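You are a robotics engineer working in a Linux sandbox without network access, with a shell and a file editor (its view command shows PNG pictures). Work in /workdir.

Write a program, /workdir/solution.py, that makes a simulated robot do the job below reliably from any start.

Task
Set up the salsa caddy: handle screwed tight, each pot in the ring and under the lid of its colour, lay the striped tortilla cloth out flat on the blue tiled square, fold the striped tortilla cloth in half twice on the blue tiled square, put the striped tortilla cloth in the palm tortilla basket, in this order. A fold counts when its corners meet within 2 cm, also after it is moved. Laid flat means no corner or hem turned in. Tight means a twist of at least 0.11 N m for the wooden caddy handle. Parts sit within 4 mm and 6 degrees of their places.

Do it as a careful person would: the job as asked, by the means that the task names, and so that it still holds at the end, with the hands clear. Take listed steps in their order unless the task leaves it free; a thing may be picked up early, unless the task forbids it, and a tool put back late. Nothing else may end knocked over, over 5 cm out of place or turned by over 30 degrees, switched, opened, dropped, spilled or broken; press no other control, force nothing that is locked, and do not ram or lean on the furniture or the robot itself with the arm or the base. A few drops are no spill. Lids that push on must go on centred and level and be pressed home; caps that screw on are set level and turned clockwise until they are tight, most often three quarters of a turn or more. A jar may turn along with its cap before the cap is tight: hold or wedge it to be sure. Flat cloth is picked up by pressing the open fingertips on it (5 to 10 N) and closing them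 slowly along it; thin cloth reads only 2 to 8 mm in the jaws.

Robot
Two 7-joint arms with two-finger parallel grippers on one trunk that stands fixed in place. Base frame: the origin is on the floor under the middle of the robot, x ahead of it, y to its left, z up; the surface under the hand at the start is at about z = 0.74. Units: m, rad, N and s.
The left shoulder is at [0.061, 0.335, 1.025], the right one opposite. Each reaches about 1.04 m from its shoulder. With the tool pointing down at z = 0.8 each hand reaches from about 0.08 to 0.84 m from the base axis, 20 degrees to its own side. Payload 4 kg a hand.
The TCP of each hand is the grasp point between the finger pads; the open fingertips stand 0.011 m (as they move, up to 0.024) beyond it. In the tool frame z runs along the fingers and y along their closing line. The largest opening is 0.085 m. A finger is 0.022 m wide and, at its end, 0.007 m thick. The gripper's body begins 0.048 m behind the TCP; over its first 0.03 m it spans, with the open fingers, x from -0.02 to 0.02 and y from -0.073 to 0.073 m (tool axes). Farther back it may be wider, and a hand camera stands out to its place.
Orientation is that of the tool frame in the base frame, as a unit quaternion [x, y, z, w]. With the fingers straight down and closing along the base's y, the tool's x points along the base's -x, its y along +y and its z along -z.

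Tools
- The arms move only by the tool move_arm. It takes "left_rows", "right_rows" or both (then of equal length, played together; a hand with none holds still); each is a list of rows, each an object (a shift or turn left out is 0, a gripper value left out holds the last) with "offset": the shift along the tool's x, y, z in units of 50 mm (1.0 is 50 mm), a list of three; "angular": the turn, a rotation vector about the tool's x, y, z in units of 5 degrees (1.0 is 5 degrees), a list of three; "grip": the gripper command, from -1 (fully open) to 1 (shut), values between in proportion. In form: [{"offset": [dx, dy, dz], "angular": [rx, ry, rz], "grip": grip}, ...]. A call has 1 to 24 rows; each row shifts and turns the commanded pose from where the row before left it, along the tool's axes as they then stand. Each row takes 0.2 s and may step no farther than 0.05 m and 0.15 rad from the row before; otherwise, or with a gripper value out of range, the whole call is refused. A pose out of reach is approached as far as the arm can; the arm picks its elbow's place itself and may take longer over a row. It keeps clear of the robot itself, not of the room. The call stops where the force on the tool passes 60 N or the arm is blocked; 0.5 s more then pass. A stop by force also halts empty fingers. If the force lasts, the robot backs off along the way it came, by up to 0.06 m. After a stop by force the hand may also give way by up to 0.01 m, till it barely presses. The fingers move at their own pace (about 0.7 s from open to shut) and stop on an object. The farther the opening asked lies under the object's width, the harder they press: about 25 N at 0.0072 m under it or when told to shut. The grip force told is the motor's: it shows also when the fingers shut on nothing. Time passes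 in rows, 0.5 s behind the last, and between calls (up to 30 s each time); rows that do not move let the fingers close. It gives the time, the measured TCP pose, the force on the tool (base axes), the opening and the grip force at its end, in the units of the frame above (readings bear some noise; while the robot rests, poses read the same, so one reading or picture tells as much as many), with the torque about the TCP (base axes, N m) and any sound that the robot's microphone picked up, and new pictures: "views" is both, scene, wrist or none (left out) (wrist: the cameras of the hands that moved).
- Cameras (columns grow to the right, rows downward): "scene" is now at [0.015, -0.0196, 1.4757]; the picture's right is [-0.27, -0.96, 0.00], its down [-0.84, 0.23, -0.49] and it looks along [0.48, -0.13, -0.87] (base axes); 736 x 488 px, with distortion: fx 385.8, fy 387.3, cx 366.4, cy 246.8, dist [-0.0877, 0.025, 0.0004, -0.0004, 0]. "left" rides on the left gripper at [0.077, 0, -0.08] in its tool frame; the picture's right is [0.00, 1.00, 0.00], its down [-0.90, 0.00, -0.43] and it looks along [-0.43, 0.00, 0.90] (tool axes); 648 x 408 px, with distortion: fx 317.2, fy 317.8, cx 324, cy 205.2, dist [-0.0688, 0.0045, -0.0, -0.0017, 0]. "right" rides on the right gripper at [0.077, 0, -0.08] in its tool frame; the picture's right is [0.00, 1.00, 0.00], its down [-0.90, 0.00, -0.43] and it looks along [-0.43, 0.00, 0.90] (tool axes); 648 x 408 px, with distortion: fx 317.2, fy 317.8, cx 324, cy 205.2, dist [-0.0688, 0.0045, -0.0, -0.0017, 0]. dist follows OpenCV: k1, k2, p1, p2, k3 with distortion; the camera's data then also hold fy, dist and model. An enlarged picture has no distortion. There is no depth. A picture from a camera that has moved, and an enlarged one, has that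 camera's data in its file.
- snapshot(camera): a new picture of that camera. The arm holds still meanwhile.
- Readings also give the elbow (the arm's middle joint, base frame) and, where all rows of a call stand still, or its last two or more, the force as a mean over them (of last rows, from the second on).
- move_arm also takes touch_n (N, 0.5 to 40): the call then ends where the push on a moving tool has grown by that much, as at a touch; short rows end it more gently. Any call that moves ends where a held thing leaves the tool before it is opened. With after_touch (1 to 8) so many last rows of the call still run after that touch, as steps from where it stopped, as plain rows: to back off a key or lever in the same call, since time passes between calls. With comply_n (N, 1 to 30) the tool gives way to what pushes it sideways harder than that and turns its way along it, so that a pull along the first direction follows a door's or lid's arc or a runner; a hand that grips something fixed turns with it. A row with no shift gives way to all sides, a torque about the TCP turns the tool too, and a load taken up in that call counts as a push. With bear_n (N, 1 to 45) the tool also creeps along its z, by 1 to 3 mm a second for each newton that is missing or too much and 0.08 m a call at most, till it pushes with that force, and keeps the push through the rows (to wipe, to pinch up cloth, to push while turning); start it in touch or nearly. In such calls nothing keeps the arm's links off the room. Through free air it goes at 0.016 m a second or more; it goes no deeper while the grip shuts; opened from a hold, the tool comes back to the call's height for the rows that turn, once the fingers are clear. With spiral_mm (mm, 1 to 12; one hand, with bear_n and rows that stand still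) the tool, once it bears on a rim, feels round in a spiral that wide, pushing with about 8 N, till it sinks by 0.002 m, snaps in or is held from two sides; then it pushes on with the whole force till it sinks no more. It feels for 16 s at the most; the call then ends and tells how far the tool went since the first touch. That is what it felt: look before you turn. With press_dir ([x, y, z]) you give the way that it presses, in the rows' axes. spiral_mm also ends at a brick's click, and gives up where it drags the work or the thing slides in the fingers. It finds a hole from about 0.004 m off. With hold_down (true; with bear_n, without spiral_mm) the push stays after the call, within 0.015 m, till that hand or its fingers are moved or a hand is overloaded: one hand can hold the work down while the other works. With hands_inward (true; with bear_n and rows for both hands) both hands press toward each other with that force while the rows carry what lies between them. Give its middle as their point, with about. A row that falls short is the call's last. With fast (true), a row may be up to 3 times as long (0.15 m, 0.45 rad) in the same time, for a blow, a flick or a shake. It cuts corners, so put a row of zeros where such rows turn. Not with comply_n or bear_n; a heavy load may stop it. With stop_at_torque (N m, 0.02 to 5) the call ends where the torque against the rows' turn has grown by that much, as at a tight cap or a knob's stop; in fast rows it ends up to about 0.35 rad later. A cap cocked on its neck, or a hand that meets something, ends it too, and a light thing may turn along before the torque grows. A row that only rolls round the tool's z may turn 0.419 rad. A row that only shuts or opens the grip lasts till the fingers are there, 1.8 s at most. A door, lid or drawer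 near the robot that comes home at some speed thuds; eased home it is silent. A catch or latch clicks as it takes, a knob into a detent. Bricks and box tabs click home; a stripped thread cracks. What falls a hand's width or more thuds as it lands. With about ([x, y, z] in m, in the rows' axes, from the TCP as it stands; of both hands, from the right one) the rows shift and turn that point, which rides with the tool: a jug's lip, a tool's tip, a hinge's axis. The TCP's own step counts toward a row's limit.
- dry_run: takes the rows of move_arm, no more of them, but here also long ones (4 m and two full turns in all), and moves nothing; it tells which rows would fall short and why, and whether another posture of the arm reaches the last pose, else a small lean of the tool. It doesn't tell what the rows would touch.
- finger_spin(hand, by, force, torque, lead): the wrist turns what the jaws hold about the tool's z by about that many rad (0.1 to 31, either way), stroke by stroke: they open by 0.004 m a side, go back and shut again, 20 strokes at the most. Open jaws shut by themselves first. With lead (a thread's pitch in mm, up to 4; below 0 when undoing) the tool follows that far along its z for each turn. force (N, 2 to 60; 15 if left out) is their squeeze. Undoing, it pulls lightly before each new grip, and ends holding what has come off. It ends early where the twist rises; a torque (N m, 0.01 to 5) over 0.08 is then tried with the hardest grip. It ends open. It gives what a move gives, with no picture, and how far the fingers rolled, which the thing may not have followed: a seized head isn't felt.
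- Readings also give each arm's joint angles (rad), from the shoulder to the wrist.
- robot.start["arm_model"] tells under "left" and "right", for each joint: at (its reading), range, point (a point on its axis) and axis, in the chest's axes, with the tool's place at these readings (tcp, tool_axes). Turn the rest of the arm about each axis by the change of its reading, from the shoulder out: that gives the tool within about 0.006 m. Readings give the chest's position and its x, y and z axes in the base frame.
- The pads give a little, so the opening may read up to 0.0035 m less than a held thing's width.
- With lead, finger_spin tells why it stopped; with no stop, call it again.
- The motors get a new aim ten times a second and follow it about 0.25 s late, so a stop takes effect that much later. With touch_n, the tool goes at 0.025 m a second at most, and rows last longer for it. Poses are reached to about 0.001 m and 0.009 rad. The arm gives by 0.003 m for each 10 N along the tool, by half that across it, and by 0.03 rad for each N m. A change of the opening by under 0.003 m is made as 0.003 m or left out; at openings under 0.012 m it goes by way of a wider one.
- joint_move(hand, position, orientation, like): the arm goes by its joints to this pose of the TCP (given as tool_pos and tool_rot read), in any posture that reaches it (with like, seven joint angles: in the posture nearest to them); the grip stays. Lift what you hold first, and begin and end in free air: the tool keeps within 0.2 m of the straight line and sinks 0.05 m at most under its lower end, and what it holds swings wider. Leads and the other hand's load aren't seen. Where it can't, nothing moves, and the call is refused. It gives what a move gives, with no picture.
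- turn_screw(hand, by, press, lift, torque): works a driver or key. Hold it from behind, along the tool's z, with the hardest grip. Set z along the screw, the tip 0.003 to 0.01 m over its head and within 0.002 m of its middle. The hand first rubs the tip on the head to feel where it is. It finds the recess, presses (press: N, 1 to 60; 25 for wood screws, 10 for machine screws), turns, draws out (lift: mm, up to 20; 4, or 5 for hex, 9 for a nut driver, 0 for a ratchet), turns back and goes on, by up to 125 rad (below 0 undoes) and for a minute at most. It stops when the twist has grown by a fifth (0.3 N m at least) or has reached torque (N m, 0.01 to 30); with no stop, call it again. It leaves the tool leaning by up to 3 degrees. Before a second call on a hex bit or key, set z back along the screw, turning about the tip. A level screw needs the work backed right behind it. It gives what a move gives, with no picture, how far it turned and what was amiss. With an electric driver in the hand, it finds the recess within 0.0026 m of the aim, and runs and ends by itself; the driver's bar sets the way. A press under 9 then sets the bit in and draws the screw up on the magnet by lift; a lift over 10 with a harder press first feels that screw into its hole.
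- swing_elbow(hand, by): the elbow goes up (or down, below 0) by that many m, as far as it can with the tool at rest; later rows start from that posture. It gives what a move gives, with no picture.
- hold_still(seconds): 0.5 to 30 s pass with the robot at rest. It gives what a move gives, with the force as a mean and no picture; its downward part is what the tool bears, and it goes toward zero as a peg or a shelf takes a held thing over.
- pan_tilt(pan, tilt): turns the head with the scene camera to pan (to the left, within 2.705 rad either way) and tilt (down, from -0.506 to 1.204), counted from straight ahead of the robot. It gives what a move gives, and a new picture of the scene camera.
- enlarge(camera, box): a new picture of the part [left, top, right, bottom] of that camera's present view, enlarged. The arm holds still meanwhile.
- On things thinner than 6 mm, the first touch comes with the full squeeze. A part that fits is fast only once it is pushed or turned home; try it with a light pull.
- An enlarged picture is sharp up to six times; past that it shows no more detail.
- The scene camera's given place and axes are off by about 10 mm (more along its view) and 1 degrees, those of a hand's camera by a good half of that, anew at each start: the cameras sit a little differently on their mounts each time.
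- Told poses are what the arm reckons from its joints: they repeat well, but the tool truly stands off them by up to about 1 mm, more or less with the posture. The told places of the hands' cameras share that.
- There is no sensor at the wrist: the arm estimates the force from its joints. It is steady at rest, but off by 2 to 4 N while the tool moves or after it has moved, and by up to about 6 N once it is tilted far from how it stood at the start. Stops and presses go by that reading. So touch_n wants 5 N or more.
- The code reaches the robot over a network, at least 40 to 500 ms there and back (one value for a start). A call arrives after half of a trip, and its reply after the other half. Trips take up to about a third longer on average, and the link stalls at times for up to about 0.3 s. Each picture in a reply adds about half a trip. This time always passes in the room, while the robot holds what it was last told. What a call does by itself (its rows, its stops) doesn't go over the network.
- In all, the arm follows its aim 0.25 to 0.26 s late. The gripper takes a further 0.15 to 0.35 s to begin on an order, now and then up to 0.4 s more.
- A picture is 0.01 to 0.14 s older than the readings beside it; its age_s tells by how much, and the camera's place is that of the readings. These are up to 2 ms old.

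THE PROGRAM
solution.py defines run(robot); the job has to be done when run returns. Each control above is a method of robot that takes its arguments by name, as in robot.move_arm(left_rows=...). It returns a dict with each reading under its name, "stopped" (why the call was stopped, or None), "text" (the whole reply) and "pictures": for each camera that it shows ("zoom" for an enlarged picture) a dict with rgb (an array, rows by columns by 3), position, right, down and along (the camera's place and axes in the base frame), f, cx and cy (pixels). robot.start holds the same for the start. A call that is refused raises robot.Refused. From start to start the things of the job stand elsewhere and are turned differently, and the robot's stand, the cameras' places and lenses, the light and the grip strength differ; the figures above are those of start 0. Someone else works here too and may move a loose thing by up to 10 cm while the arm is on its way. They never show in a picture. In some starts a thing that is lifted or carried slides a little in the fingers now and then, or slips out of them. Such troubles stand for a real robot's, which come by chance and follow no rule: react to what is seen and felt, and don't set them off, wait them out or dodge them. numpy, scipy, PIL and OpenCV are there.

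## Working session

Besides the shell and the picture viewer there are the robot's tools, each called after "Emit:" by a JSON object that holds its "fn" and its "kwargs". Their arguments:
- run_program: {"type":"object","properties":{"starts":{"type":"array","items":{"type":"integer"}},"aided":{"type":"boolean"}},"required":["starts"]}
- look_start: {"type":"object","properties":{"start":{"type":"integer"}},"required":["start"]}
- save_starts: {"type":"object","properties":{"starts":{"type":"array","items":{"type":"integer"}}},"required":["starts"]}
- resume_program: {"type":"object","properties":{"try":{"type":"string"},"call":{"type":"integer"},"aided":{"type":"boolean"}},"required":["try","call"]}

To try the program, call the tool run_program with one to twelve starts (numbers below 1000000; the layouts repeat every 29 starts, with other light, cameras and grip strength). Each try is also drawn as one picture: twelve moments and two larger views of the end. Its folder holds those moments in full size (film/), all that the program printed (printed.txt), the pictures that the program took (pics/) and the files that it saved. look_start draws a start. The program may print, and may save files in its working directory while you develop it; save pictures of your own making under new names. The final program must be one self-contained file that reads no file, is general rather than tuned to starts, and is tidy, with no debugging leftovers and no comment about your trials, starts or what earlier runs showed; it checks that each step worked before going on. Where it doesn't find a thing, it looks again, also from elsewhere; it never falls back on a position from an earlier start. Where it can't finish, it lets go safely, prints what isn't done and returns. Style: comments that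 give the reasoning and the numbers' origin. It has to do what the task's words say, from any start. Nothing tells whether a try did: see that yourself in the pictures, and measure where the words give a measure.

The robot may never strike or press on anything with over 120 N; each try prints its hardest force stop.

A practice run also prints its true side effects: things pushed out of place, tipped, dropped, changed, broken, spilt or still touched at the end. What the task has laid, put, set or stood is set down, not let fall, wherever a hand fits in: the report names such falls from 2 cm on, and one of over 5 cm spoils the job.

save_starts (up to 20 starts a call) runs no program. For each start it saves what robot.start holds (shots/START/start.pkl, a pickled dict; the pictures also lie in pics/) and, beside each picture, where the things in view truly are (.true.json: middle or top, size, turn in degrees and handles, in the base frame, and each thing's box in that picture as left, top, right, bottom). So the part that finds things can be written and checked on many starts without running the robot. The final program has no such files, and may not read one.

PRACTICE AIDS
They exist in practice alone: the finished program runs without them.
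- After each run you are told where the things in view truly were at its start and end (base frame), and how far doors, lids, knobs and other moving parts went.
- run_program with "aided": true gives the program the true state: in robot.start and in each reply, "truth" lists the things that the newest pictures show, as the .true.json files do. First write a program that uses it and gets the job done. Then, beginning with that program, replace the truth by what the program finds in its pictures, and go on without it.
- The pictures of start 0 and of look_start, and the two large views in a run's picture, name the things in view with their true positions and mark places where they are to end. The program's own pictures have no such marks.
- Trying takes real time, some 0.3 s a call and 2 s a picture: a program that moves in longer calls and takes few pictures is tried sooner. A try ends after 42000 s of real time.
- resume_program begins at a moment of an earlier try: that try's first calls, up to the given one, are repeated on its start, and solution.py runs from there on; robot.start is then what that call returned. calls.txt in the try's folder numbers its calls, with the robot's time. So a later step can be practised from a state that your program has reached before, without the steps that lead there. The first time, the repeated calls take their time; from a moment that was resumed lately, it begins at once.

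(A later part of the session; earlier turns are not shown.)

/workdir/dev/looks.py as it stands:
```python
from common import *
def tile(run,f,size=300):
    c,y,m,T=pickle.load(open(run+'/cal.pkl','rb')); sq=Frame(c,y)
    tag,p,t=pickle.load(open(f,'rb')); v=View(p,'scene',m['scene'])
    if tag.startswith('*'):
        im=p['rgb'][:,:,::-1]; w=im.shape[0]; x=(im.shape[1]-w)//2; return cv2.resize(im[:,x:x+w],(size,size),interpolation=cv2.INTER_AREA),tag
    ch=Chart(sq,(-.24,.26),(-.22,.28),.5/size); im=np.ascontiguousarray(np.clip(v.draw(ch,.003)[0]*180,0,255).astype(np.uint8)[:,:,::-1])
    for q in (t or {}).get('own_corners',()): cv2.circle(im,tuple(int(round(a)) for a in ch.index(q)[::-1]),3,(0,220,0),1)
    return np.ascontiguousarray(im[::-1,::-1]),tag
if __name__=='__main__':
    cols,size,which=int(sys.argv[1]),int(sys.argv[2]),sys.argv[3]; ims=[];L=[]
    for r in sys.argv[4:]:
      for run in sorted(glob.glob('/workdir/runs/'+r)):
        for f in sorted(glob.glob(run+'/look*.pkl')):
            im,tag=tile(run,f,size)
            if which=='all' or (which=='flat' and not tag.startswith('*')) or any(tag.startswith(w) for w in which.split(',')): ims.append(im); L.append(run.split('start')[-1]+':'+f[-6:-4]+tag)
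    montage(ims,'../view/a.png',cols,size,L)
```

```bash
cd /workdir/dev; cat src/60_cloth.py src/90_main.py
```

```text
# ---------------------------------------------------------------- the cloth's steps

# Ways of laying hanging cloth down, as (x from where its middle is to lie, height of the fingertips).
# They begin at a shallow slope, so that the lower hem is dragged into trailing, and go on at
# 45 degrees, at which the cloth neither slides nor piles up.
LAY_WHOLE = [(-0.18, 0.258), (-0.09, 0.218), (0.058, 0.055), (0.088, 0.025), (0.076, 0.004)]
# A loose layer or a curled corner that lands on the slippery tiles tucks under all the same. Drawn
# up over the table's front edge, 0.215 m from the square's middle, or the basket's rim, it must trail.
WHOLE_OVER_EDGE = [(-0.255, 0.29, 0.3), (-0.255, 0.19, 0.3), (-0.09, 0.13), (0.05, 0.04)] + LAY_WHOLE[-2:]
FOLD_OVER_EDGE = [(-0.245, 0.175, 0.4), (-0.245, 0.06, 0.4), (-0.19, 0.025, 0.4), (0.04, 0.012, 0.4)]
LAY_IN_BASKET = [(-0.115, 0.2), (-0.115, 0.145), (-0.025, 0.095), (0.057, 0.022), (0.066, 0.013)]
SLACK = 0.014               # a line of the cloth that is seen so much too short has a kink; a smooth one lacks up to 0.012
PATIENCE = 3600             # s of the robot's clock, after which the cloth is given up; one go at it takes about 500


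def shaped(sheet, length, width, tolerance):
    """Whether the cloth's outline has these sides, and its stripes show no pleat."""
    return np.all(np.abs(sheet.sides - [length, width] * 2) < tolerance) and sheet.straight > 0.89


def is_flat(sheet):
    """A hem that is turned in takes 0.015 m or more off the sides, and 0.05 off the share that lies open."""
    return shaped(sheet, CLOTH, CLOTH, 0.016) and sheet.blunt.max() < 0.01 and 0.96 < sheet.open < 1.02


def is_halved(sheet):
    """Layers that miss each other by the 2 cm allowed make a side 1 cm longer, or a corner blunt."""
    return shaped(sheet, CLOTH, CLOTH / 2, 0.01) and sheet.blunt.max() < 0.0115


def is_quartered(sheet):
    """The same for the packet. All four corners lie near left, and miss each other mostly along the left side."""
    return shaped(sheet, CLOTH / 2, CLOTH / 2, [0.0085, 0.011, 0.011, 0.011]) and sheet.blunt[1] < 0.0095


class ClothJob:
    """Spreads the cloth on the square, folds it twice and puts it in the basket."""

    def __init__(self, rig, square, caddy_centre):
        self.rig, self.square = rig, square
        self.stand_back()
        self.beside = [Block(Frame(caddy_centre), 2 * radius, radius, height)       # base with pots, knobs, handle
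                       for radius, height in ((BASE_RADIUS, 0.065), (0.073, 0.085), (0.015, 0.143))]
        self.beside += find_board(rig.zoom(square.world((-0.08, -0.3)), 0.22), square)
        # The cloth has 0.027 m to spare on each side of the square; use them to leave the fingers room.
        hem = square.world(np.linspace((-CLOTH / 2, -CLOTH / 2), (CLOTH / 2, -CLOTH / 2), 30))
        crowding = 0.045 - min(block.outside(hem).min() for block in self.beside)
        self.spot = Frame(square.world((0, np.clip(crowding, 0, 0.014))), square.yaw)
        note("board", [(square.local(b.frame.centre), b.straight) for b in self.beside[3:]], crowding)
        self.basket = None
        self.lead = np.zeros(2)     # the side at which the hem that was held last has come to lie

    @property
    def blocks(self):
        """What the hands must keep off: also all that stands 0.055 m or more behind the square."""
        return self.beside + [self.basket, Block(Frame(self.square.world((0.53, 0)), self.square.yaw), 0.6, 0, 0.27)]

    # ---- looking

    def stand_back(self):
        """Take both hands out of the head's view of the square."""
        rig = self.rig
        if min(rig.pos(hand)[2] for hand in HANDS) < TABLE + 0.19:
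            rig.move(Leg({hand: within_reach(hand, *rig.raised(hand, 0.2)) for hand in HANDS}))
        rig.move(Leg({hand: reaching(hand, above((0.46, 0.6 * self.square.centre[1] + 0.38 * SIDE[hand]), 0.31), np.pi)
                      for hand in HANDS}))
        for hand in HANDS:
            rig.unwind(hand)

    def views_of(self, xy):
        """Views of a place left of the square: the head's, then the left hand's from two sides."""
        yield self.rig.zoom(xy, 0.3)
        for shift in (0.0, 0.08):
            yield self.rig.look_from("left", xy + (shift, -shift), 0.45)

    def look_at_basket(self):
        near = self.square.world((-0.06, 0.32))
        for view in self.views_of(near):
            self.basket = find_basket(view, near)
            if self.basket:
                return
        raise Trouble("the basket was not seen")

    def look(self):
        """The cloth on and about the square, or None if it is not there."""
        self.stand_back()
        view = self.rig.zoom(self.square.world((0.02, 0.02)), 0.29)
        keep_look(view)
        try:
            return Sheet(view, Chart(self.square, (-0.21, 0.25), (-0.25, 0.3), 0.0015), self.beside)
        except Trouble:
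            return None

    def on_square(self, sheet):
        return sheet is not None and np.abs(self.square.local(sheet.edge)).max() < SQUARE / 2

    def check_basket(self):
        self.stand_back()
        view = self.rig.look_from("left", self.basket.frame.centre, 0.33)
        keep_look(view)
        inside = Chart(self.basket.frame, (-BASKET / 2, BASKET / 2), (-BASKET / 2, BASKET / 2), 0.001)
        sheet = Sheet(view, inside, (), 0.01, fabric_on_weave)
        note_sheet(self, sheet)
        if not is_quartered(sheet) or self.basket.outside(sheet.edge).max() > -0.002:
            raise Trouble("the cloth is not seen folded in the basket")

    # ---- spreading

    def trail(self, xy, yaw, opening=PINCH):
        """Hang the cloth up by one place and drag it down across the square, which draws a corner out behind."""
        rig, hand = self.rig, "left"
        rig.move(Leg({hand: tips_at(hand, xy, 0.17, yaw)}, opening=opening), Leg({hand: tips_at(hand, xy, 0.014, yaw)}, 0.12))
        if not pinch(rig, {hand: tips_at(hand, xy, 0, yaw)}):
            raise Trouble("the pinch got no cloth")
        rig.go(hand, tips_at(hand, xy + 0.1 * (self.spot.centre - xy), 0.32, yaw), 0.18)
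        self.drag_down(hand)

    def drag_down(self, hand):
        start, end = self.spot.world([(-0.15, -0.07), (0.12, 0.1)])
        yaw = np.pi - 0.6 * SIDE[hand]
        self.rig.move(Leg({hand: tips_at(hand, self.spot.world((0.03, 0.08)), 0.41, yaw)}, 0.18),
                      Leg({hand: tips_at(hand, start, 0.39, yaw)}, 0.12))
        check_hold(self.rig, [hand])
        self.rig.move(*(Leg({hand: tips_at(hand, start + share * (end - start), 0.39 - 0.38 * share, yaw)}, 0.15)
                        for share in (0.25, 0.5, 0.75, 1)))
        self.rig.move(Leg({hand: None}, opening=PINCH, rows=4), Leg({hand: tips_at(hand, end, 0.2, yaw)}, 0.15))

    def trail_by_any(self, grips, opening=PINCH):
        """Trail the cloth by the first of these (place, yaw) at which the left hand has room."""
        for xy, yaw in grips:
            for turn in sorted((yaw, yaw + np.pi), key=lambda angle: abs(wrist_turn("left", xy, angle))):
                if room("left", tips_at("left", xy, 0, turn), self.blocks) > 0.012 and abs(wrist_turn("left", xy, turn)) < 2.7:
                    return self.trail(xy, turn, opening)
        raise Trouble("there is no room for a hand at the cloth")

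    def fetch(self):
        """Bring the cloth to the square from wherever it lies."""
        chart = Chart(self.square, (-0.22, 0.45), (-0.3, 0.6), 0.002)
        for view in self.views_of(self.square.world((0.12, 0.33))):
            stripes = find_stripes(view, chart, 0.03)
            if stripes is not None:
                break
        else:
            raise Trouble("the cloth was not seen")
        # Seen from straight above, the heap's unknown height no longer shifts it.
        closer = find_stripes(self.rig.look_from("left", stripes.mean(axis=0), 0.33), chart, 0.03)
        stripes = stripes if closer is None else closer
        middle = stripes.mean(axis=0) + 0.015 * unit(self.square.centre - stripes.mean(axis=0))
        self.trail_by_any(((xy, np.pi) for xy in [middle] + sorted(stripes[::10], key=lambda xy: dist(xy, middle))), 0.05)

    def plan_spread(self, places, inward):
        """The pair that takes the cloth by two places, and the direction (+1: away from the robot)
        in which it is then laid: the held hem goes first, so that its tuck opens outward."""
        plans = []
        for left, right in (places, places[::-1]):
            start = station(left, right)
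            way = -np.sign(toward(start[2]) @ inward)
            if abs(start[2]) < CROSSED:
                route = stations(self.spot, start[3], [(-0.19 * way, 0.3), (0.12 * way, 0.004)])
                plans.append((Pair(self.rig, self.blocks, [start] + route), way))
        return max(plans, key=lambda plan: plan[0].margin + 0.002 * plan[1])

    def spread(self, pair, way, over_edge):
        """Hang the cloth up by two places, draw it taut between them and lay it down on the square."""
        rig, span = self.rig, pair.place[3]
        pair.come_down()
        if not pair.pinch(pair.place):
            pair.smooth_out(pair.place)
            raise Trouble("a pinch got no cloth")
        hang = np.hypot(CLOTH, CLOTH - span)        # down to the farthest corner
        pair.lift(0.16, stations(self.spot, span, [(-0.04 * way, hang + 0.02)])[0])
        if span < CLOTH - 2 * INSET - 0.015:
            taut = pair.glide([altered(pair.place, CLOTH - 2 * INSET)], 0.015, touch_n=5)
            span = dist(*(rig.pos(hand) + fingertips(0) * rig.rot(hand)[:, 2] for hand in HANDS)) - 0.01 * taut
            note("stretched", taut, span, [rig.opening(hand) for hand in HANDS])
            check_hold(rig, HANDS)
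            pair.glide([altered(pair.place, span)])
        path = [(way * x, z) for x, z in [(-0.19, hang - 0.008)] + LAY_WHOLE]
        pair.glide(stations(self.spot, span, WHOLE_OVER_EDGE if over_edge else path))
        check_hold(rig, HANDS)
        # The last step back has brushed the hem outward; the hands go on and apart as they open.
        pair.smooth_out(stations(self.spot, span + 0.008, [(0.12 * way, 0.004)])[0])

    def pulls(self, sheet):
        """For each hem and diagonal: its number, how much it needs a pull, the places to press on,
        and where these must go to have it taut."""
        for side in range(4):
            ends = [side, (side + 1) % 4]
            first, second = sheet.corners[ends]
            hem, outward = Frame(first, heading(second - first)), toward(self.spot.yaw + (side + 1) * np.pi / 2)
            local = hem.local(sheet.edge)
            reach = local[np.abs(local[:, 1]) < 0.016, 0]
            low, high = reach.min(), reach.max()
            places = hem.world([(low - 0.003, 0.012), (high + 0.003, 0.012)])       # on its outermost 8 mm
            shares = 0.003 + np.maximum([low, dist(first, second) - high], 0)       # the blunter end goes farther
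            apart = np.clip(CLOTH + 0.006 - (high - low), 0.012, 0.045) * shares / shares.sum() * [-1, 1]
            # A hem is also drawn out toward its place, the more urgently if the opposite one lies beyond its own.
            short = CLOTH / 2 - 0.012 - (places - self.spot.centre) @ outward
            beyond = np.max((self.spot.centre - sheet.ends) @ outward) - CLOTH / 2
            yield (side, max(CLOTH - dist(*sheet.ends[ends]), beyond - 0.006), places,
                   places + np.outer(apart, hem.axes[0]) - np.outer(np.maximum(short, 0.002), hem.axes[1]))
        # Unequal diagonals make the first fold's halves miss each other lengthwise; the bend that they take
        # acts like 4 mm more on the first one. The shorter one is pulled after all hems.
        skew = dist(*sheet.corners[::2]) - dist(*sheet.corners[1::2]) + 0.004
        ends = sheet.ends[int(skew > 0)::2]
        lack, outward = np.clip(np.sqrt(2) * CLOTH - dist(*ends), 0.008, 0.024), unit(ends - ends[::-1])
        for inset in (0.005, 0.025):
            yield 4, SLACK * (abs(skew) > 0.007), ends - inset * outward, ends + (lack / 2 - inset) * outward

    def stretch(self, sheet, done):
        """Make the most needed pull that is not yet `done`. That takes out pleats, and the kinks that
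        pinches leave near corners, which no hanging undoes. Returns whether there was one to make."""
        for line, need, places, goals in sorted(self.pulls(sheet), key=lambda pull: -pull[1]):
            if need >= SLACK and line not in done:
                routes = [[station(*places[::order]), station(*goals[::order])] for order in (1, -1)]
                pair, end = max(((Pair(self.rig, self.blocks, route), route[1]) for route in routes
                                 if abs(route[0][2]) < CROSSED), key=lambda plan: plan[0].margin)
                note("act", "S%d:%d%s" % (line, need * 1000, "" if pair.margin > 0.002 else "x"))
                if pair.margin > 0.002:
                    done.add(line)
                    pair.come_down(0.005)
                    pair.slide(end, 9)
                    pair.leave()
                    return True
        return False

    def open_further(self, sheet, idle):
        """Spread the cloth by its best handhold, or trail it if it has none. The hem that was held
        last may lie turned in, which can't be told by its looks; its marks are lowered. The more
        rounds have been `idle`, the more chance has a say, so that a vain choice is not made for ever."""
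        luck = np.random.default_rng(len(sheet.edge))
        chance = 0.03 + idle * (0.06 if sheet.open < 0.75 else 0.03)
        inset = INSET - min(0.008, 0.004 * idle) * (sheet.open < 0.6)       # farther out, a pinch takes fewer layers
        nearly = sheet.open > 0.8       # then it is to go over the edge, which it can't by its near hem
        holds = [(mark + 0.2 * min(self.lead @ inward, 0) - 0.25 * nearly * max(self.spot.axes[0] @ inward, 0)
                  + chance * luck.normal(), places, inward) for mark, places, inward in sheet.handholds(inset)]
        least, self.lead = 3 * chance * luck.random(), np.zeros(2)
        for mark, places, inward in sorted(holds, key=lambda hold: -hold[0])[:8]:
            if mark > least and dist(*places) > 0.075:
                pair, way = self.plan_spread(places, inward)
                note("hold", mark, self.square.local(places).tolist(), way, pair.margin)
                if pair.margin > 0.004:
                    self.lead = way * self.spot.axes[0]
                    return self.spread(pair, way, nearly and way > 0)
        tips = sorted(sheet.tips, key=lambda tip: -tip.true - 4 * dist(tip.point, sheet.centre) + 2 * chance * luck.normal())
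        note("trail")
        return self.trail_by_any([(tip.point + 0.055 * tip.inward, heading(tip.inward) + np.pi / 2) for tip in tips]
                                 + [(sheet.centre, np.pi)])

    def flatten(self):
        best, idle, done = 0, 0, set()
        while self.rig.state["clock"] < PATIENCE:
            sheet = self.look()
            self.look_at_basket()
            note_sheet(self, sheet)
            try:
                if sheet is None or np.abs(self.square.local(sheet.centre)).max() > SQUARE / 2:
                    self.fetch()
                elif sheet.open > 0.78 and sheet.blunt.max() < 0.025 and self.stretch(sheet, done):
                    continue
                elif self.on_square(sheet) and is_flat(sheet):
                    return sheet
                else:
                    best, idle = (sheet.open, 0) if sheet.open > best + 0.03 or idle > 4 else (best, idle + 1)
                    done.clear()
                    self.open_further(sheet, idle)
            except Trouble as trouble:
                print(f"flatten: {trouble}")
                self.recover()
        raise Trouble("the cloth did not come to lie flat")

    def recover(self):
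        """After a slip or a stop: lay down what a hand still holds, and free both hands."""
        rig = self.rig
        holding = [hand for hand in HANDS if HELD < rig.opening(hand) < 0.011 and rig.pos(hand)[2] > TABLE + 0.07][:1]
        free = [hand for hand in HANDS if hand not in holding]
        rig.move(Leg(dict.fromkeys(free), opening=PINCH, rows=4))
        rig.move(Leg({hand: within_reach(hand, *rig.raised(hand, 0.3 if holding else 0.2)) for hand in HANDS}))
        apart = np.append(rig.pos("left")[:2] - rig.pos("right")[:2], 0)
        shift = unit(apart) * max(0.0, 0.28 - np.linalg.norm(apart)) / len(free)
        rig.move(Leg({hand: within_reach(hand, *rig.shifted(hand, SIDE[hand] * shift)) for hand in free}))
        for hand in free:
            rig.home(hand)
        for hand in holding:
            self.drag_down(hand)

    # ---- folding

    def carry_doubled(self, start, paths, opening, least=HELD, shift=(0, 0), **how):
        """Pinch the cloth at a station, let it hang from there, and lay it down along the paths,
        each of which comes with its frame. If a pinch misses, or the left jaws read under `least`,
        the ridge is smoothed out again instead. Returns whether the cloth was carried."""
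        route = [place for frame, path in paths for place in stations(frame, start[3] - 0.001, path)]
        pair = Pair(self.rig, self.blocks, [start, route[0], altered(route[-1], height=0.05)])
        pair.come_down(opening)
        if not pair.pinch(start + [*shift, 0, 0, 0, 0], **how) or self.rig.opening("left") < least:
            pair.smooth_out(start, opening + 0.01)
            return False
        peek(self.rig)
        pair.lift(route[0][4], route[0])
        peek(self.rig)
        pair.glide(route[1:], 0.1)
        check_hold(self.rig, HANDS)
        pair.let_go(0.022)
        return True

    def fold_first(self, sheet, wider, _):
        """A pinch holds the cloth doubled, so a hem that is carried over comes down turned in.
        Instead the cloth is pinched on the line of the fold: its halves then hang side by side,
        and are laid down together."""
        left, right = sheet.corners[[0, 1]].mean(axis=0), sheet.corners[[2, 3]].mean(axis=0)
        start = station(left + 0.026 * unit(right - left), right + 0.026 * unit(left - right))
        # They take a bend to the right about their inner end, which brings the next fold across the robot.
        pivot, yaw = self.square.world((-0.125, -0.1)), self.square.yaw
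        bend = [Frame(pivot + 0.14 * toward(yaw + np.pi / 2 - turn), yaw - turn) for turn in np.linspace(0, 1.2, 7)]
        paths = [(Frame(self.square.world((0, 0.04)), yaw), FOLD_OVER_EDGE[:2]),
                 *((frame, [(0, 0.04, 0.2)]) for frame in bend), (bend[-1], [(0.035, 0.012, 0.1)])]
        return self.carry_doubled(start, paths, PINCH + wider)

    def fold_second(self, sheet, wider, least):
        """The left side is the open one. The fingers hardly drag the lower layer there; it gets
        into the pinch only if that is well in from the hem, wide, and pressed hard."""
        left, right = sheet.corners[[0, 1]].mean(axis=0), sheet.corners[[2, 3]].mean(axis=0)
        start = station(left + 0.03 * unit(right - left), right + 0.016 * unit(left - right))
        return self.carry_doubled(start, [(self.spot, FOLD_OVER_EDGE)], PINCH + 0.005 + wider, least, force=16, layered=True)

    def put_away(self, sheet, wider, least):
        """Take the packet by its last fold. The inner fingers stay in place while the outer ones
        push the fold up against them, so that the layers don't slide on each other."""
        self.look_at_basket()
        left, _, _, right = sheet.corners
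        across, opening = unit(left - right), PINCH + wider
        start = station(left - 0.022 * across, right + 0.018 * across)
        start[:2] -= (opening / 2 - 0.017) * toward(start[2])
        return self.carry_doubled(start, [(self.basket.frame, LAY_IN_BASKET)], opening, least,
                                  (0.003 - opening / 2) * toward(start[2]), force=8, layered=True)

    def carry_out(self, step, sheet):
        """A missed pinch leaves the cloth as it was, and is tried again with wider jaws; in the end
        a thin one is taken too, and the next look decides."""
        for wider, least in ((0, DOUBLE), (0.005, DOUBLE), (0.01, HELD)):
            carried = step(sheet, wider, least)
            note("act", step.__name__ + ("" if carried else "x"))
            if carried:
                return
            sheet = self.look()
            note_sheet(self, sheet)
            if not self.on_square(sheet):
                break
        raise Trouble("the pinches did not get the cloth")

    def go_through(self):
        sheet = self.flatten()
        for fold, is_done in ((self.fold_first, is_halved), (self.fold_second, is_quartered)):
            self.carry_out(fold, sheet)
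            sheet = self.look()
            note_sheet(self, sheet)
            if not (self.on_square(sheet) and is_done(sheet)):
                raise Trouble("the corners do not meet after a fold")
        self.carry_out(self.put_away, sheet)
        self.check_basket()

    def do(self):
        """Layers can't be shifted one by one, so after any miss the cloth is spread out anew."""
        while self.rig.state["clock"] < PATIENCE:
            try:
                return self.go_through()
            except Trouble as trouble:
                print(f"cloth: {trouble}")
                self.recover()
        raise Trouble("the time for the cloth is up")
# ---------------------------------------------------------------- the job

def find_workplace(rig):
    """Find the tiled square with the head, then use its stars to calibrate all three cameras."""
    for hand in HANDS:
        rig.home(hand)
    for aim in ((0.5, 0.0), (0.5, 0.25), (0.5, -0.25), (0.8, 0.0)):
        square = find_square(rig.turn_head(np.array(aim)))
        if square:
            break
    else:
        raise Trouble("the blue tiled square was not seen")
    rig.turn_head(square.world((0, 0.05)))
    views = [rig.zoom(square.centre, 0.25)]
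    for hand in HANDS:
        views += [rig.look_from(hand, square.world((x, y * SIDE[hand])), height, np.pi + turn * SIDE[hand])
                  for x, y, height, turn in ((0, 0.03, 0.4, 1.57), (0, 0.15, 0.36, 0), (0.04, 0, 0.3, 0),
                                             (0, -0.15, 0.36, 0), (0, 0, 0.4, -1.57))]
        rig.home(hand)
    square, rig.mounts = calibrate(views, square)
    return square


def persist(step, *arguments, tries=4):
    """Run a step, which looks anew each time, until it works."""
    for left in range(tries - 1, -1, -1):
        try:
            return step(*arguments)
        except Trouble as trouble:
            print(f"{step.__name__}: {trouble}")
            if not left:
                raise


def run(robot):
    rig = Rig(robot)
    undone = ["handle", *(f"{colour} {kind}" for kind in ("pot", "lid") for colour in COLOURS), "cloth"]
    try:
        square = persist(find_workplace, rig)
        caddy = Caddy(rig, square)
        persist(caddy.mount_handle)
        undone.remove("handle")
        for colour, kind in itertools.product(persist(caddy.order), ("pot", "lid")):
            persist(caddy.place, kind, colour)
            undone.remove(f"{colour} {kind}")
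        rig.home(caddy.hand)
        persist(ClothJob(rig, square, caddy.layout.stud).do)
        undone.remove("cloth")
    except Trouble:
        print("Not done:", ", ".join(undone))
    for hand in HANDS:
        rig.go(hand, opening=OPEN)
        rig.home(hand)
```

```bash
cd /workdir/dev; cat seq.py; python3 seq.py '104*'
```

```text
import sys,glob,re
for r in sys.argv[1:]:
  for run in sorted(glob.glob('/workdir/runs/'+r),key=lambda p:(p.split('_start')[0],int(p.split('start')[-1]))):
    o=[]
    for l in open(run+'/out.txt'):
        w=l.split()
        if l.startswith('NOTE look'): o.append('\n   ' [:0]+'| %s:%s'%(w[2],w[4] if w[3]=='open' else '-'))
        elif l.startswith('NOTE hold'): o.append('H%.1f%s'%(float(w[2]),'+' if float(w[-2])>0 else '-'))
        elif l.startswith('NOTE stretched'): o.append('s%s%d'%(w[2][0],float(w[3])*1e3))
        elif l.startswith('NOTE trail'): o.append('T')
        elif l.startswith('NOTE smooth'): o.append('S')
        elif l.startswith('NOTE act'): o.append(' '.join(w[2:]))
        elif l.startswith('NOTE DONE'): o.append('DONE')
        elif l.startswith('PRINT') or re.match(r'^\w*\.?\w*(Error|Trouble|Slipped)',l) or l.startswith(('Trouble','Slipped')): o.append('['+l.strip().replace('PRINT ','').replace('flatten: ','')[:60]+']')
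    print(run.split('/')[-1],' '.join(o))
104_start198 [mount_handle: the green pot was not seen] [mount_handle: the green pot was not seen] [mount_handle: the green pot was not seen] [mount_handle: the green pot was not seen] [Not done: handle, red pot, green pot, white pot, red lid, gr] DONE END 162
104_start199 CADDY@630 | 1:- | 2:0.31 H0.7- sT206 | 3:0.91 H1.5+ | 4:0.98 S4:14 | 5:0.99 fold_first | 6:0.50 fold_second | 7:0.26 put_awayx | 8:0.26 put_away | 9:0.26 [cloth: the cloth is not seen folded in the basket] | 10:0.05 | 11:0.39 H1.0- sT140 | 12:0.74 H1.4+ sT213 | 13:0.98 S1:21 | 14:0.98 H1.5+ | 15:0.98 fold_first | 16:0.50 fold_second | 17:0.28 [cloth: the corners do not meet after a fold] | 18:0.28 H0.6+ [a pinch got no cloth] | 19:0.26 H0.6+ sT86 | 20:0.25 H0.4+ H0.4- sT153 | 21:0.28 H0.9+ sF230 | 22:0.33 H0.5- | 23:0.44 H1.1+ sT206 [TimeoutError] END 401
104_start200 CADDY@659 | 1:- | 2:0.28 H0.4+ H0.4+ H0.4- sF230 | 3:0.43 H0.8+ sF230 | 4:0.93 S2:21 | 5:0.96 S0:15 | 6:0.97 S1:15 | 7:0.98 fold_first | 8:0.50 [cloth: the corners do not meet after a fold] | 9:0.50 H1.5- | 10:0.44 H1.1- | 11:0.47 H1.2- | 12:0.96 S2:23x S4:14 | 13:0.98 fold_first | 14:0.50 fold_second | 15:0.26 put_awayx | 16:0.26 put_away | 17:0.25 DONE END 33
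104_start201 CADDY@588 | 1:- | 2:0.38 H0.6- sT137 | 3:0.70 H1.4+ sF230 | 4:0.95 S1:18 | 5:0.97 S4:14x S4:14 | 6:0.98 fold_first | 7:0.50 fold_second | 8:0.27 [cloth: the corners do not meet after a fold] | 9:0.27 H1.0- sT80 | 10:0.49 H1.3+ | 11:0.43 H1.4- | 12:0.45 H1.3- | 13:0.47 H1.0- | 14:0.49 H1.4+ sF226 | 15:0.83 S2:59x S0:55 [a pose was out of reach] | 16:0.83 S2:59x S3:17x S4:14 | 17:0.83 S2:46x S3:16x H1.4+ H1.3- sT168 | 18:0.90 S3:40x S1:34 | 19:0.91 S3:42x S4:14 | 20:0.93 S3:35x H1.4+ H1.3+ [a pose was out of reach] | 21:0.93 S3:35x S1:19 | 22:0.93 S3:37x S4:14x S4:14 | 23:0.88 S3:32x H1.3- sT198 | 24:0.93 S3:34x S1:16 | 25:0.93 S3:34x H1.5+ [a pose was out of reach] | 26:0.93 S3:35x S1:15 | 27:0.93 S3:34x H1.6+ [a pose was out of reach] | 28:0.93 S3:35x H1.6+ [a pose was out of reach] | 29:0.93 S3:35x H1.5- | 30:0.94 S3:31x S4:14x S4:14 | 31:0.92 S3:31x H1.3+ H1.2- [TimeoutError] END 380
104_start202 [place: the white lid is not seen in its place] CADDY@735 | 1:0.05 | 2:0.27 H0.5+ H0.5+ H0.4- sT138 | 3:0.37 H1.0+ sT210 | 4:0.73 H1.5- sT212 | 5:0.95 S3:39 | 6:0.98 fold_first | 7:0.50 fold_second | 8:0.26 put_away | 9:0.25 DONE END 51
104_start203 [place: stopped in row 9 (right hand): the held thing left th] CADDY@637 | 1:- | 2:0.28 H0.3- sT202 | 3:0.57 H1.0+ sT206 | 4:0.76 H1.1+ sT206 | 5:0.84 S1:57 | 6:0.90 S0:29 | 7:0.96 S4:14 | 8:0.96 fold_first | 9:0.48 fold_second | 10:0.26 [cloth: the corners do not meet after a fold] | 11:0.26 H0.9- sT86 | 12:0.33 H1.0+ sT165 | 13:0.42 H0.6+ sT148 | 14:0.47 H0.6+ sT178 | 15:0.48 H0.9+ sT195 | 16:0.45 H0.8+ H0.7- sT189 | 17:0.61 H1.1+ sT187 | 18:0.90 H1.1- | 19:0.78 S0:76 | 20:0.86 S2:50 [a pose was out of reach] [cloth: a pose was out of reach] [do: a pose was out of reach] [cloth: a pose was out of reach] [do: a pose was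 out of reach] [cloth: a pose was out of reach] [do: a pose was out of reach] [cloth: a pose was out of reach] [do: a pose was out of reach] [Not done: cloth] END 399
104_start204 [place: the green lid is no longer where it was seen] CADDY@666 | 1:0.02 | 2:0.29 H0.6- sT108 | 3:0.45 H1.1+ sF229 | 4:0.76 H1.1- | 5:0.91 H1.4+ | 6:0.97 H1.4+ | 7:0.98 H1.5+ | 8:0.98 H1.4+ | 9:0.98 H1.4+ | 10:0.94 S0:42x S2:28 | 11:0.94 S0:38 | 12:0.94 S3:14 | 13:0.97 S1:15 | 14:0.98 S4:14 | 15:0.98 fold_first | 16:0.51 fold_second | 17:0.26 [cloth: the cloth slipped out of the fingers] | 18:0.20 H0.3+ sT85 | 19:0.33 H0.8- sF230 | 20:0.39 H1.0- | 21:0.40 H1.1- | 22:0.42 H1.2- | 23:0.38 H0.9- [TimeoutError] END 321
104_start205 CADDY@551 | 1:- | 2:0.27 H0.3+ sT171 | 3:0.69 H1.2- sT211 | 4:0.95 S3:20 | 5:0.96 S2:24 | 6:0.97 S0:16 | 7:0.98 S4:14 | 8:0.99 fold_first | 9:0.49 [cloth: the corners do not meet after a fold] | 10:0.49 H1.2- | 11:0.97 S2:21 | 12:0.98 S0:14 | 13:0.98 fold_first | 14:0.50 fold_second | 15:0.26 put_away | 16:0.29 [cloth: the cloth is not seen folded in the basket] | 17:0.07 | 18:0.37 H0.6- sT115 | 19:0.57 H0.8+ sT187 | 20:0.78 S0:71x S3:35 | 21:0.83 H1.1+ sF227 | 22:0.95 S2:31 | 23:0.97 S1:15 | 24:0.97 H1.5+ | 25:0.98 S1:17 | 26:0.99 H1.6+ | 27:0.99 S1:16 | 28:0.99 S2:16x H1.4+ | 29:0.98 S1:17 | 30:0.99 H1.6+ | 31:0.98 S2:16x S1:14 | 32:0.98 S2:20x H1.4+ | 33:0.98 S1:18 | 34:0.99 S0:14 | 35:0.99 H1.9+ | 36:0.93 S0:43 | 37:0.96 S3:29x S2:23 | 38:0.96 S1:19 | 39:0.96 H1.5+ [TimeoutError] END 386
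104_start206 [mount_handle: the red lid was not seen] [place: the white lid did not go into its seat] CADDY@774 | 1:- | 2:0.33 H0.7- sF230 | 3:0.41 H0.8+ sT174 | 4:0.82 S1:74 | 5:0.88 S2:23 | 6:0.90 S0:27 | 7:0.93 S4:14 | 8:0.95 H1.5+ | 9:0.97 H1.5+ | 10:0.98 S1:23 | 11:0.99 S2:14 | 12:0.99 H1.5+ | 13:1.00 S0:15 | 14:1.00 S1:15 | 15:1.00 H1.5+ | 16:0.99 S1:14 | 17:1.00 H1.4+ | 18:0.97 S2:19 | 19:0.98 S4:14 | 20:1.00 fold_first | 21:0.51 fold_second | 22:0.27 [cloth: the corners do not meet after a fold] | 23:0.27 H0.8- sT93 | 24:0.51 H1.4+ | 25:0.41 H1.2- | 26:0.44 H0.8+ sT189 | 27:0.83 S3:56 | 28:0.87 S1:40 | 29:0.88 S4:14 | 30:0.88 H1.5+ | 31:0.85 S2:50 | 32:0.88 S0:41 | 33:0.88 S4:14 [TimeoutError] END 380
104_start207 CADDY@597 | 1:- | 2:0.32 H0.6+ sT180 | 3:0.57 H1.1- sT178 | 4:0.87 S2:41x S1:36 | 5:0.95 S2:24x S3:22 | 6:0.98 S4:14 | 7:0.99 fold_first | 8:0.50 fold_second | 9:0.31 [cloth: the corners do not meet after a fold] | 10:0.31 H0.5- sT177 | 11:0.41 H0.7+ sF231 | 12:0.41 H0.8- sT179 | 13:0.86 S0:51 | 14:0.91 S2:33x S1:24 | 15:0.96 S2:24 | 16:0.96 S3:16 | 17:0.98 fold_first | 18:0.48 [cloth: the corners do not meet after a fold] | 19:0.48 H1.4- | 20:0.94 S2:28x S1:16 | 21:0.96 S2:22x S4:14 | 22:0.99 fold_first | 23:0.50 [cloth: the corners do not meet after a fold] | 24:0.50 H1.3- | 25:0.52 H1.3- | 26:0.54 H1.3- | 27:0.57 H1.3- | 28:0.58 H1.3- | 29:0.58 H1.2+ [a pinch got no cloth] | 30:0.56 H1.5- | 31:0.59 H1.2+ sF230 | 32:0.86 S0:49 | 33:0.89 S2:29 [TimeoutError] END 411
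104_start217 [place: the white lid did not go into its seat] [place: the red lid did not go into its seat] CADDY@870 | 1:0.02 | 2:0.26 H0.3+ sT159 | 3:0.44 H0.8- sT103 | 4:0.63 H1.4+ | 5:0.97 S1:26 | 6:0.97 S2:20 | 7:0.98 S0:17 | 8:0.99 S4:14 | 9:0.94 H1.4+ | 10:0.98 S0:15 | 11:0.99 S4:14 | 12:0.99 fold_first | 13:0.50 fold_second | 14:0.26 put_away | 15:0.27 [cloth: the cloth is not seen folded in the basket] | 16:0.08 | 17:0.21 H0.3+ H0.3+ H0.2+ H0.2- sT163 | 18:0.26 H0.3+ sT190 | 19:0.55 H1.1- sT186 | 20:0.79 S3:95 | 21:0.88 S0:54 | 22:0.86 S1:25 | 23:0.92 S2:15 | 24:0.97 S4:14 | 25:0.99 H1.5+ | 26:0.98 S0:21 | 27:0.98 H1.6+ | 28:0.96 S1:22 | 29:0.98 S2:15x S4:14 | 30:0.99 H1.5+ | 31:0.99 S1:15 | 32:0.99 S2:16 | 33:1.00 H1.7+ [TimeoutError] END 377
104_start219 CADDY@601 | 1:- | 2:0.38 H0.5- sT112 | 3:0.56 H0.9+ sT138 | 4:0.81 H1.4+ | 5:0.98 S0:17 | 6:0.99 fold_first | 7:0.50 fold_second | 8:0.27 [cloth: the corners do not meet after a fold] | 9:0.27 H0.5+ sT83 | 10:0.30 H0.5- sF229 | 11:0.45 H1.4+ sF228 | 12:0.96 S1:23 | 13:0.98 fold_first | 14:0.50 fold_second | 15:0.26 put_away | 16:0.27 [cloth: the cloth is not seen folded in the basket] | 17:0.09 | 18:0.39 H0.9- sT113 | 19:0.84 H1.3+ sT214 | 20:0.97 S0:19 | 21:0.97 S3:15 | 22:0.98 S1:15 | 23:0.98 S2:14 | 24:0.99 fold_first | 25:0.51 fold_second | 26:0.26 put_away | 27:0.26 [cloth: the cloth is not seen folded in the basket] | 28:0.01 [TimeoutError] END 217
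```

```bash
cd /workdir/dev; cat f2.py pb.py fk.py; python3 f2.py '104*'; python3 pb.py '104*'; cat dbg.py
```

```text
"""fold 2: layers before, pinch, hanging, after"""
import sys,glob,re,numpy as np
gap=lambda c:np.linalg.norm(c[:,None]-c,axis=2).max()
for g in sys.argv[1:]:
  for run in sorted(glob.glob('/workdir/runs/'+g)):
    prev=None;pin=None;pk=None;op=None
    try: L=open(run+'/out.txt').read().split('\n')
    except: continue
    for l in L:
        if l.startswith('NOTE lifted'): pin=[round(x*1e3,1) for x in eval(re.search(r'\[.*?\]',l).group(0))]
        if l.startswith('NOTE pinch'): pp=re.sub(r'0\.00(\d)(\d?)',r'\1.\2',l[11:]).replace(',','')
        if l.startswith('NOTE pair'): op=None
        if 'bear_n' in l and op is None: op=round(1e3*float(re.search(r' o=([\d.]+)',l).group(1)))
        if l.startswith('PEEK'): pk=np.array(eval(l[5:]))
        if l.startswith('NOTE look'):
            m=re.search(r'([\d.]+) (\[\[.*\]\])',l)
            if not m: continue
            c=np.array(eval(m.group(2))); o=float(m.group(1))
            ps=re.search(r'sides.*?blunt \[.*?\]',l); ps=re.sub(r'[. ]+',' ',ps.group(0)).replace('sides ','').replace('blunt ','') if ps else ''
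            if prev is not None and .47<po<.54 and o<.33 and pin:
                far=np.argsort(-prev[:,0]); A,D=sorted(far[:2],key=lambda i:prev[i,2]); B,C=far[2:]
                if (A-B)%2==0: B,C=C,B
                if prev[A,2]+prev[B,2]>prev[C,2]+prev[D,2]: A,B,C,D=D,C,B,A
                ax=(prev[A]+prev[D]-prev[B]-prev[C])[:2].astype(float); ax/=np.linalg.norm(ax); R=np.array([ax,[-ax[1],ax[0]]])
                if np.linalg.norm(prev[A]-prev[D])<30 and np.linalg.norm(prev[B]-prev[C])<30:
                    print(run[14:].replace('_start',':'),'miss',(R@(prev[D]-prev[A])[:2]).round().astype(int),(R@(prev[C]-prev[B])[:2]).round().astype(int),'o',op,pp,pin,'hang',pk[[A,B,C,D],2] if pk is not None else '',' '.join('(%d,%d,%d)'%(*(p[:2]-c[A,:2]),p[2]) for p in c[[B,C,D]]),'gap %d'%gap(c),ps)
            prev=c;po=o;pin=None;pk=None
import sys,glob,re,numpy as np
gap=lambda c:np.linalg.norm(c[:,None,:2]-c[:,:2],axis=2).max()
for g in sys.argv[1:]:
  for run in sorted(glob.glob('/workdir/runs/'+g)):
    prev=None;pin=None
    try: L=open(run+'/out.txt').read().split('\n')
    except: continue
    for l in L:
        if l.startswith(('NOTE lifted')): pin=[round(x*1e3,1) for x in eval(re.search(r'\[.*?\]',l).group(0))]
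        if l.startswith('NOTE pinch'): pp=l[11:]
        if l.startswith('NOTE basket'): b=l.split()[3:]
        if l.startswith('NOTE look'):
            m=re.search(r'([\d.]+) (\[\[.*\]\])',l)
            if not m: continue
            c=np.array(eval(m.group(2)))
            if prev is not None and prev[:,1].mean()<200 and c[:,1].mean()>220 and gap(prev)<45 and c[:,0].mean()<40:
                o=np.argsort(prev[:,2]); f=lambda c:' '.join('(%d,%d,%d)'%(*(p[:2]-c[o[0],:2]),p[2]) for p in c[o])
                print(run[14:],'look',l.split()[2],'%3d -> %3d'%(gap(prev),gap(c)),pin,pp,'\n     ',ps,f(prev),'->',f(c))
            prev=c; ps=re.search(r'sides.*?blunt \[.*?\]',l); ps=re.sub(r'[. ]+',' ',ps.group(0)) if ps else ''
from looks import *
out=[]; first=int(sys.argv[1])
for f in sorted(glob.glob('/workdir/runs/*/look*.pkl')):
    if int(f.split('/')[3][:3])<first: continue
    tag,p,t=pickle.load(open(f,'rb'))
    if tag=='*' or t is None: continue
    o=np.array(t['own_corners']); D=1e3*np.linalg.norm(o[:,None]-o,axis=2)
    g1=min(max(D[0,1],D[2,3]),max(D[0,3],D[1,2]))
    k=2 if .22<t['lies_open']<.3 and D.max()<60 else 1 if .46<t['lies_open']<.56 and g1<50 else 0
    if not k: continue
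    run=os.path.dirname(f); c,y,m,T=pickle.load(open(run+'/cal.pkl','rb')); sq=Frame(c,y)
    if sq.local(t['centre'])[1]>.2: continue
    v=View(p,'scene',m['scene'])
    try: s=Sheet(v,Chart(sq,(-.21,.25),(-.25,.3),.0015),[Block(Frame(T['stone caddy base']['centre']),.196,.098,.065)])
    except Trouble: continue
    g=D.max() if k==2 else g1
    out.append((k,g,'%d gap %3d %.3f str %.2f %s %s %s'%(k,g,s.open,s.straight,(s.sides*1e3).round().astype(int),(s.blunt*1e3).round().astype(int),f[14:-4].replace('_start',':').replace('/look',':'))))
seen=set()
for k,g,l in sorted(out):
    if (k,round(g),l.split(':')[-2]) not in seen: print(l)
    seen.add((k,round(g),l.split(':')[-2]))
104:199 miss [-1  2] [ 0 -1] o 46 [7.2 3.6] [15.7 5.7] [3.6, 3.6] hang [28 31 37 33] (0,-2,3) (1,-1,5) (5,-1,1) gap 5 [154 149 150 145 ] [4 4 3 3 ]
104:199 miss [-1  1] [7 2] o 46 [2.8 2.8] [24.9 24.5] [2.0, 2.4] hang [34 41 62 61] (-13,-9,1) (4,-3,2) (21,15,6) gap 41 [157 171 153 146 ] [ 0 27 11 5 ]
104:200 miss [1 0] [3 3] o 46 [2.9 2.6] [40.2 41.2] [2.6, 2.6] hang [31 31 43 35] (-2,-1,2) (2,2,9) (6,5,1) gap 10 [150 149 150 145 ] [3 5 5 3 ]
104:201 miss [0 0] [0 2] o 46 [6.1 2.5] [6.5 35.7] [2.9, 2.5] hang [34 36 57 37] (-6,-7,4) (7,6,4) (5,1,1) gap 18 [155 153 155 142 ] [ 1 11 9 4 ]
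104:202 miss [-4  1] [-4 -1] o 46 [4.8 2.8] [8.5 26.8] [3.2, 2.3] hang [29 34 38 32] (2,-4,7) (1,-1,9) (7,-1,1) gap 10 [152 149 151 143 ] [2 3 4 3 ]
104:203 miss [ 2 -4] [8 0] o 46 [4.4 4.] [7.2 34.7] [3.6, 2.0] hang [29 29 56 33] (-1,9,9) (17,22,4) (1,-2,6) gap 28 [149 167 153 141 ] [ 3 17 9 12 ]
104:204 miss [ 2 -1] [ 2 -2] o 46 [5.7 2.3] [4.3 34.5] [2.7, 2.3] hang [32 28 37 35] (0,7,1) (3,6,3) (11,8,1) gap 13 [154 148 153 145 ] [2 4 5 3 ]
104:205 miss [3 1] [ 8 -1] o 46 [8.5 4.8] [13.0 5.2] [2.7, 3.7] hang [26 25 44 34] (0,5,3) (11,3,15) (7,6,1) gap 18 [150 147 152 143 ] [2 3 5 6 ]
104:206 miss [-1  3] [-1  4] o 46 [6.9 6.4] [15.6 12.9] [3.6, 4.1] hang [33 34 49 33] (-2,-8,2) (12,10,3) (0,-1,1) gap 22 [150 161 149 148 ] [ 4 15 3 2 ]
104:207 miss [-2  0] [-1 -1] o 46 [2.2 4.3] [33.7 7.6] [1.4, 3.6] hang [-23 -17  50  40] (4,13,1) (64,113,1) (63,107,1) gap 129 [131 205 234 138 ] [ 1 1 67 2 ]
104:217 miss [ 7 -2] [8 2] o 46 [7.5 3.2] [16.1 25.1] [3.5, 2.5] hang [36 29 43 30] (-1,5,11) (7,6,9) (-1,4,1) gap 11 [147 151 152 143 ] [1 5 6 4 ]
104:219 miss [-7  1] [-1  1] o 46 [6.1 4.8] [10.2 7.1] [2.1, 2.3] hang [-5  2 74 41] (2,6,5) (53,116,1) (43,98,5) gap 127 [110 173 204 146 ] [10 8 44 6 ]
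104:219 miss [-1 -3] [3 1] o 46 [6.3 4.] [10.5 5.2] [2.7, 3.6] hang [30 34 46 33] (2,0,3) (5,2,3) (7,-3,1) gap 7 [153 150 154 145 ] [4 3 4 4 ]
104:219 miss [ 9 -1] [8 1] o 46 [5.3 4.4] [6.1 8.3] [2.7, 3.2] hang [35 32 55 38] (-1,6,2) (12,9,2) (3,5,1) gap 15 [151 156 154 141 ] [2 9 8 2 ]
104_start199 look 9  10 ->  23 [3.2, 3.2] [0.004, 0.0044] [7.5, 5.8] 
      sides [154 153 143 143 ] blunt [10 3 6 4 ] (0,0,1) (-5,0,2) (-6,-8,3) (-2,-5,5) -> (0,0,6) (0,4,7) (-5,-19,11) (12,-8,10)
104_start200 look 17  10 ->  32 [3.2, 3.2] [0.0035, 0.0032] [40.6, 9.5] 
      sides [148 148 149 145 ] blunt [1 5 5 4 ] (0,0,1) (6,5,1) (-2,-1,2) (4,3,9) -> (0,0,15) (-1,-11,6) (-1,11,11) (18,15,11)
104_start202 look 9   7 ->  50 [3.2, 2.8] [0.0037, 0.0028] [26.7, 26.6] 
      sides [152 149 151 143 ] blunt [2 3 4 3 ] (0,0,1) (-7,1,2) (-5,-3,7) (-6,0,9) -> (0,0,18) (-45,12,6) (-47,4,8) (-50,5,8)
104_start205 look 16  11 ->  48 [2.0, 3.7] [0.0037, 0.0041] [2.9, 2.9] 
      sides [150 147 152 143 ] blunt [2 3 5 6 ] (0,0,1) (7,6,1) (0,5,3) (11,3,15) -> (0,0,6) (3,4,6) (-1,5,7) (36,32,19)
104_start217 look 15   9 ->  43 [2.0, 3.5] [0.0053, 0.004] [4.4, 5.3] 
      sides [147 151 152 143 ] blunt [1 5 6 4 ] (0,0,1) (1,-4,8) (8,2,9) (0,1,11) -> (0,0,6) (6,-2,19) (36,25,6) (5,7,24)
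104_start219 look 16   7 ->  62 [1.7, 2.3] [0.008, 0.0027] [17.0, 30.7] 
      sides [153 150 154 145 ] blunt [4 3 4 4 ] (0,0,1) (-7,3,2) (-2,5,3) (-5,3,3) -> (0,0,8) (-3,11,9) (43,45,6) (-2,9,10)
104_start219 look 27  15 ->  24 [3.6, 2.7] [0.0036, 0.0063] [4.7, 7.2] 
      sides [151 156 154 141 ] blunt [2 9 8 2 ] (0,0,1) (-3,-5,1) (-4,1,2) (9,4,2) -> (0,0,6) (0,-4,6) (-2,4,9) (19,12,6)
# ---- debug wrapper (development only)
import time as _time, pickle as _pickle, builtins as _b, traceback as _tb
np.set_printoptions(precision=4,suppress=True,linewidth=200)
TRUTH={}; REAL=5000
def log(*a):
    with open('out.txt','a') as f: _b.print(*a,file=f)
_call=Rig.call
_n=[0]; _t0=_time.time()
def _note(r,name,args):
    for x in r.get('truth') or []: TRUTH[x['name']]=x
    with open('log.pkl','ab') as f:
        _pickle.dump((_n[0],name,{k:v for k,v in r.items() if k!='pictures'}),f)
def _dcall(self,control,**k):
    if _time.time()-_t0>REAL: raise TimeoutError()
    try: r=_call(self,control,**k)
    except Trouble as e:
        log('   REFUSED',control,e); raise
    _n[0]+=1
    _note(r,control,k)
    if 'left_tool_pos' in r and control not in('snapshot','enlarge'):
        hs=[h for h in HANDS if h+'_rows' in k or k.get('hand')==h]
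        extra=[l for l in r['text'].split('\n') if not l.startswith(('left_','right_','chest','head','clock','truth','stopped','left joints allow','right joints allow'))]
        opts={a:b for a,b in k.items() if not a.endswith('_rows') and a not in('position','orientation','like')}
        log(f"  #{_n[0]} {control} t={r['clock']} real={_time.time()-_t0:.0f}",opts or '',*[f"{h[0]}[{len(k.get(h+'_rows',()))}] p={r[h+'_tool_pos']} F={r[h+'_ft_force']} Mz={r[h+'_moment'][2]} o={r[h+'_opening']} g={r[h+'_finger_force']} q7={r[h+'_joint angles'][6]} e={r[h+'_elbow']}" for h in hs],r['stopped'] or '',extra or '')
    else: log(f"  #{_n[0]} {control}",k.get('camera',''))
    return r
Rig.call=_dcall
_init=Rig.__init__
def _dinit(self,robot):
    _init(self,robot); _note(robot.start,'start',{})
Rig.__init__=_dinit
def keep(name,obj): _pickle.dump(obj,open(name+'.pkl','wb'))
NAME={'red pot':'red salsa pot','green pot':'green salsa pot','white pot':'white cream pot','red lid':'red pot lid','green lid':'green pot lid','white lid':'white pot lid','brown handle':'wooden caddy handle'}
HALF={'pot':.021,'lid':.015,'handle':.062}
def perr(p):
    t=TRUTH.get(NAME.get(str(p)))
    s=f"{p} s{p.support:.2f} t{np.degrees(p.tilt):.0f}"
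    return s+(f"/{t['tilt']} e{((p.at(HALF[p.kind])-t['centre'])*1e3).round(1)}" if t else f" {p.foot}")
def note(tag,*a):
    log('NOTE',tag,*[perr(x) if isinstance(x,Part) and tag!='seat' else (round(float(x),4) if isinstance(x,(float,np.floating)) else x) for x in a])
def print(*a): log('PRINT',*a)
_lay=Layout.__init__
def _dlay(self,*a):
    _lay(self,*a); t=TRUTH.get('stone caddy base')
    log('NOTE layout stud',((self.stud-t['centre'])[:2]*1e3).round(1) if t else self.stud,' | '.join(perr(t) if t.kind!='ring' else '%.2f'%t.support for t in self.tops.values()),'H %.2f'%self.handle.support,'loose',*['%s%s%.2f'%(p.colour[0],p.kind[0],p.support) for p in self.loose.values()])
Layout.__init__=_dlay
ROUNDS=13; _k=[0]; PEEK=False
def own(): return np.array(TRUTH['striped tortilla cloth']['own_corners'])
def keep_look(view):
    _k[0]+=1; keep('look%02d'%_k[0],('' if view.camera=='scene' else '*',view.picture,TRUTH.get('striped tortilla cloth')))
def note_sheet(job,s):
    t=TRUTH.get('striped tortilla cloth')
    log('NOTE look',_k[0],'open %.2f str %.2f sides %s blunt %s'%(s.open,s.straight,(s.sides*1e3).round(),(s.blunt*1e3).round()) if s else None,*((t['lies_open'],(np.c_[job.square.local(own()),own()[:,2]-TABLE]*1000).round().astype(int).tolist()) if t else ()))
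def peek(rig):
    if PEEK:
        rig.snap('left'); log('PEEK',((own()-TRUTH['blue tiled square'].get('top',TRUTH['blue tiled square'].get('centre')))*1000).round().astype(int).tolist())
def hanging(pair): pass
```

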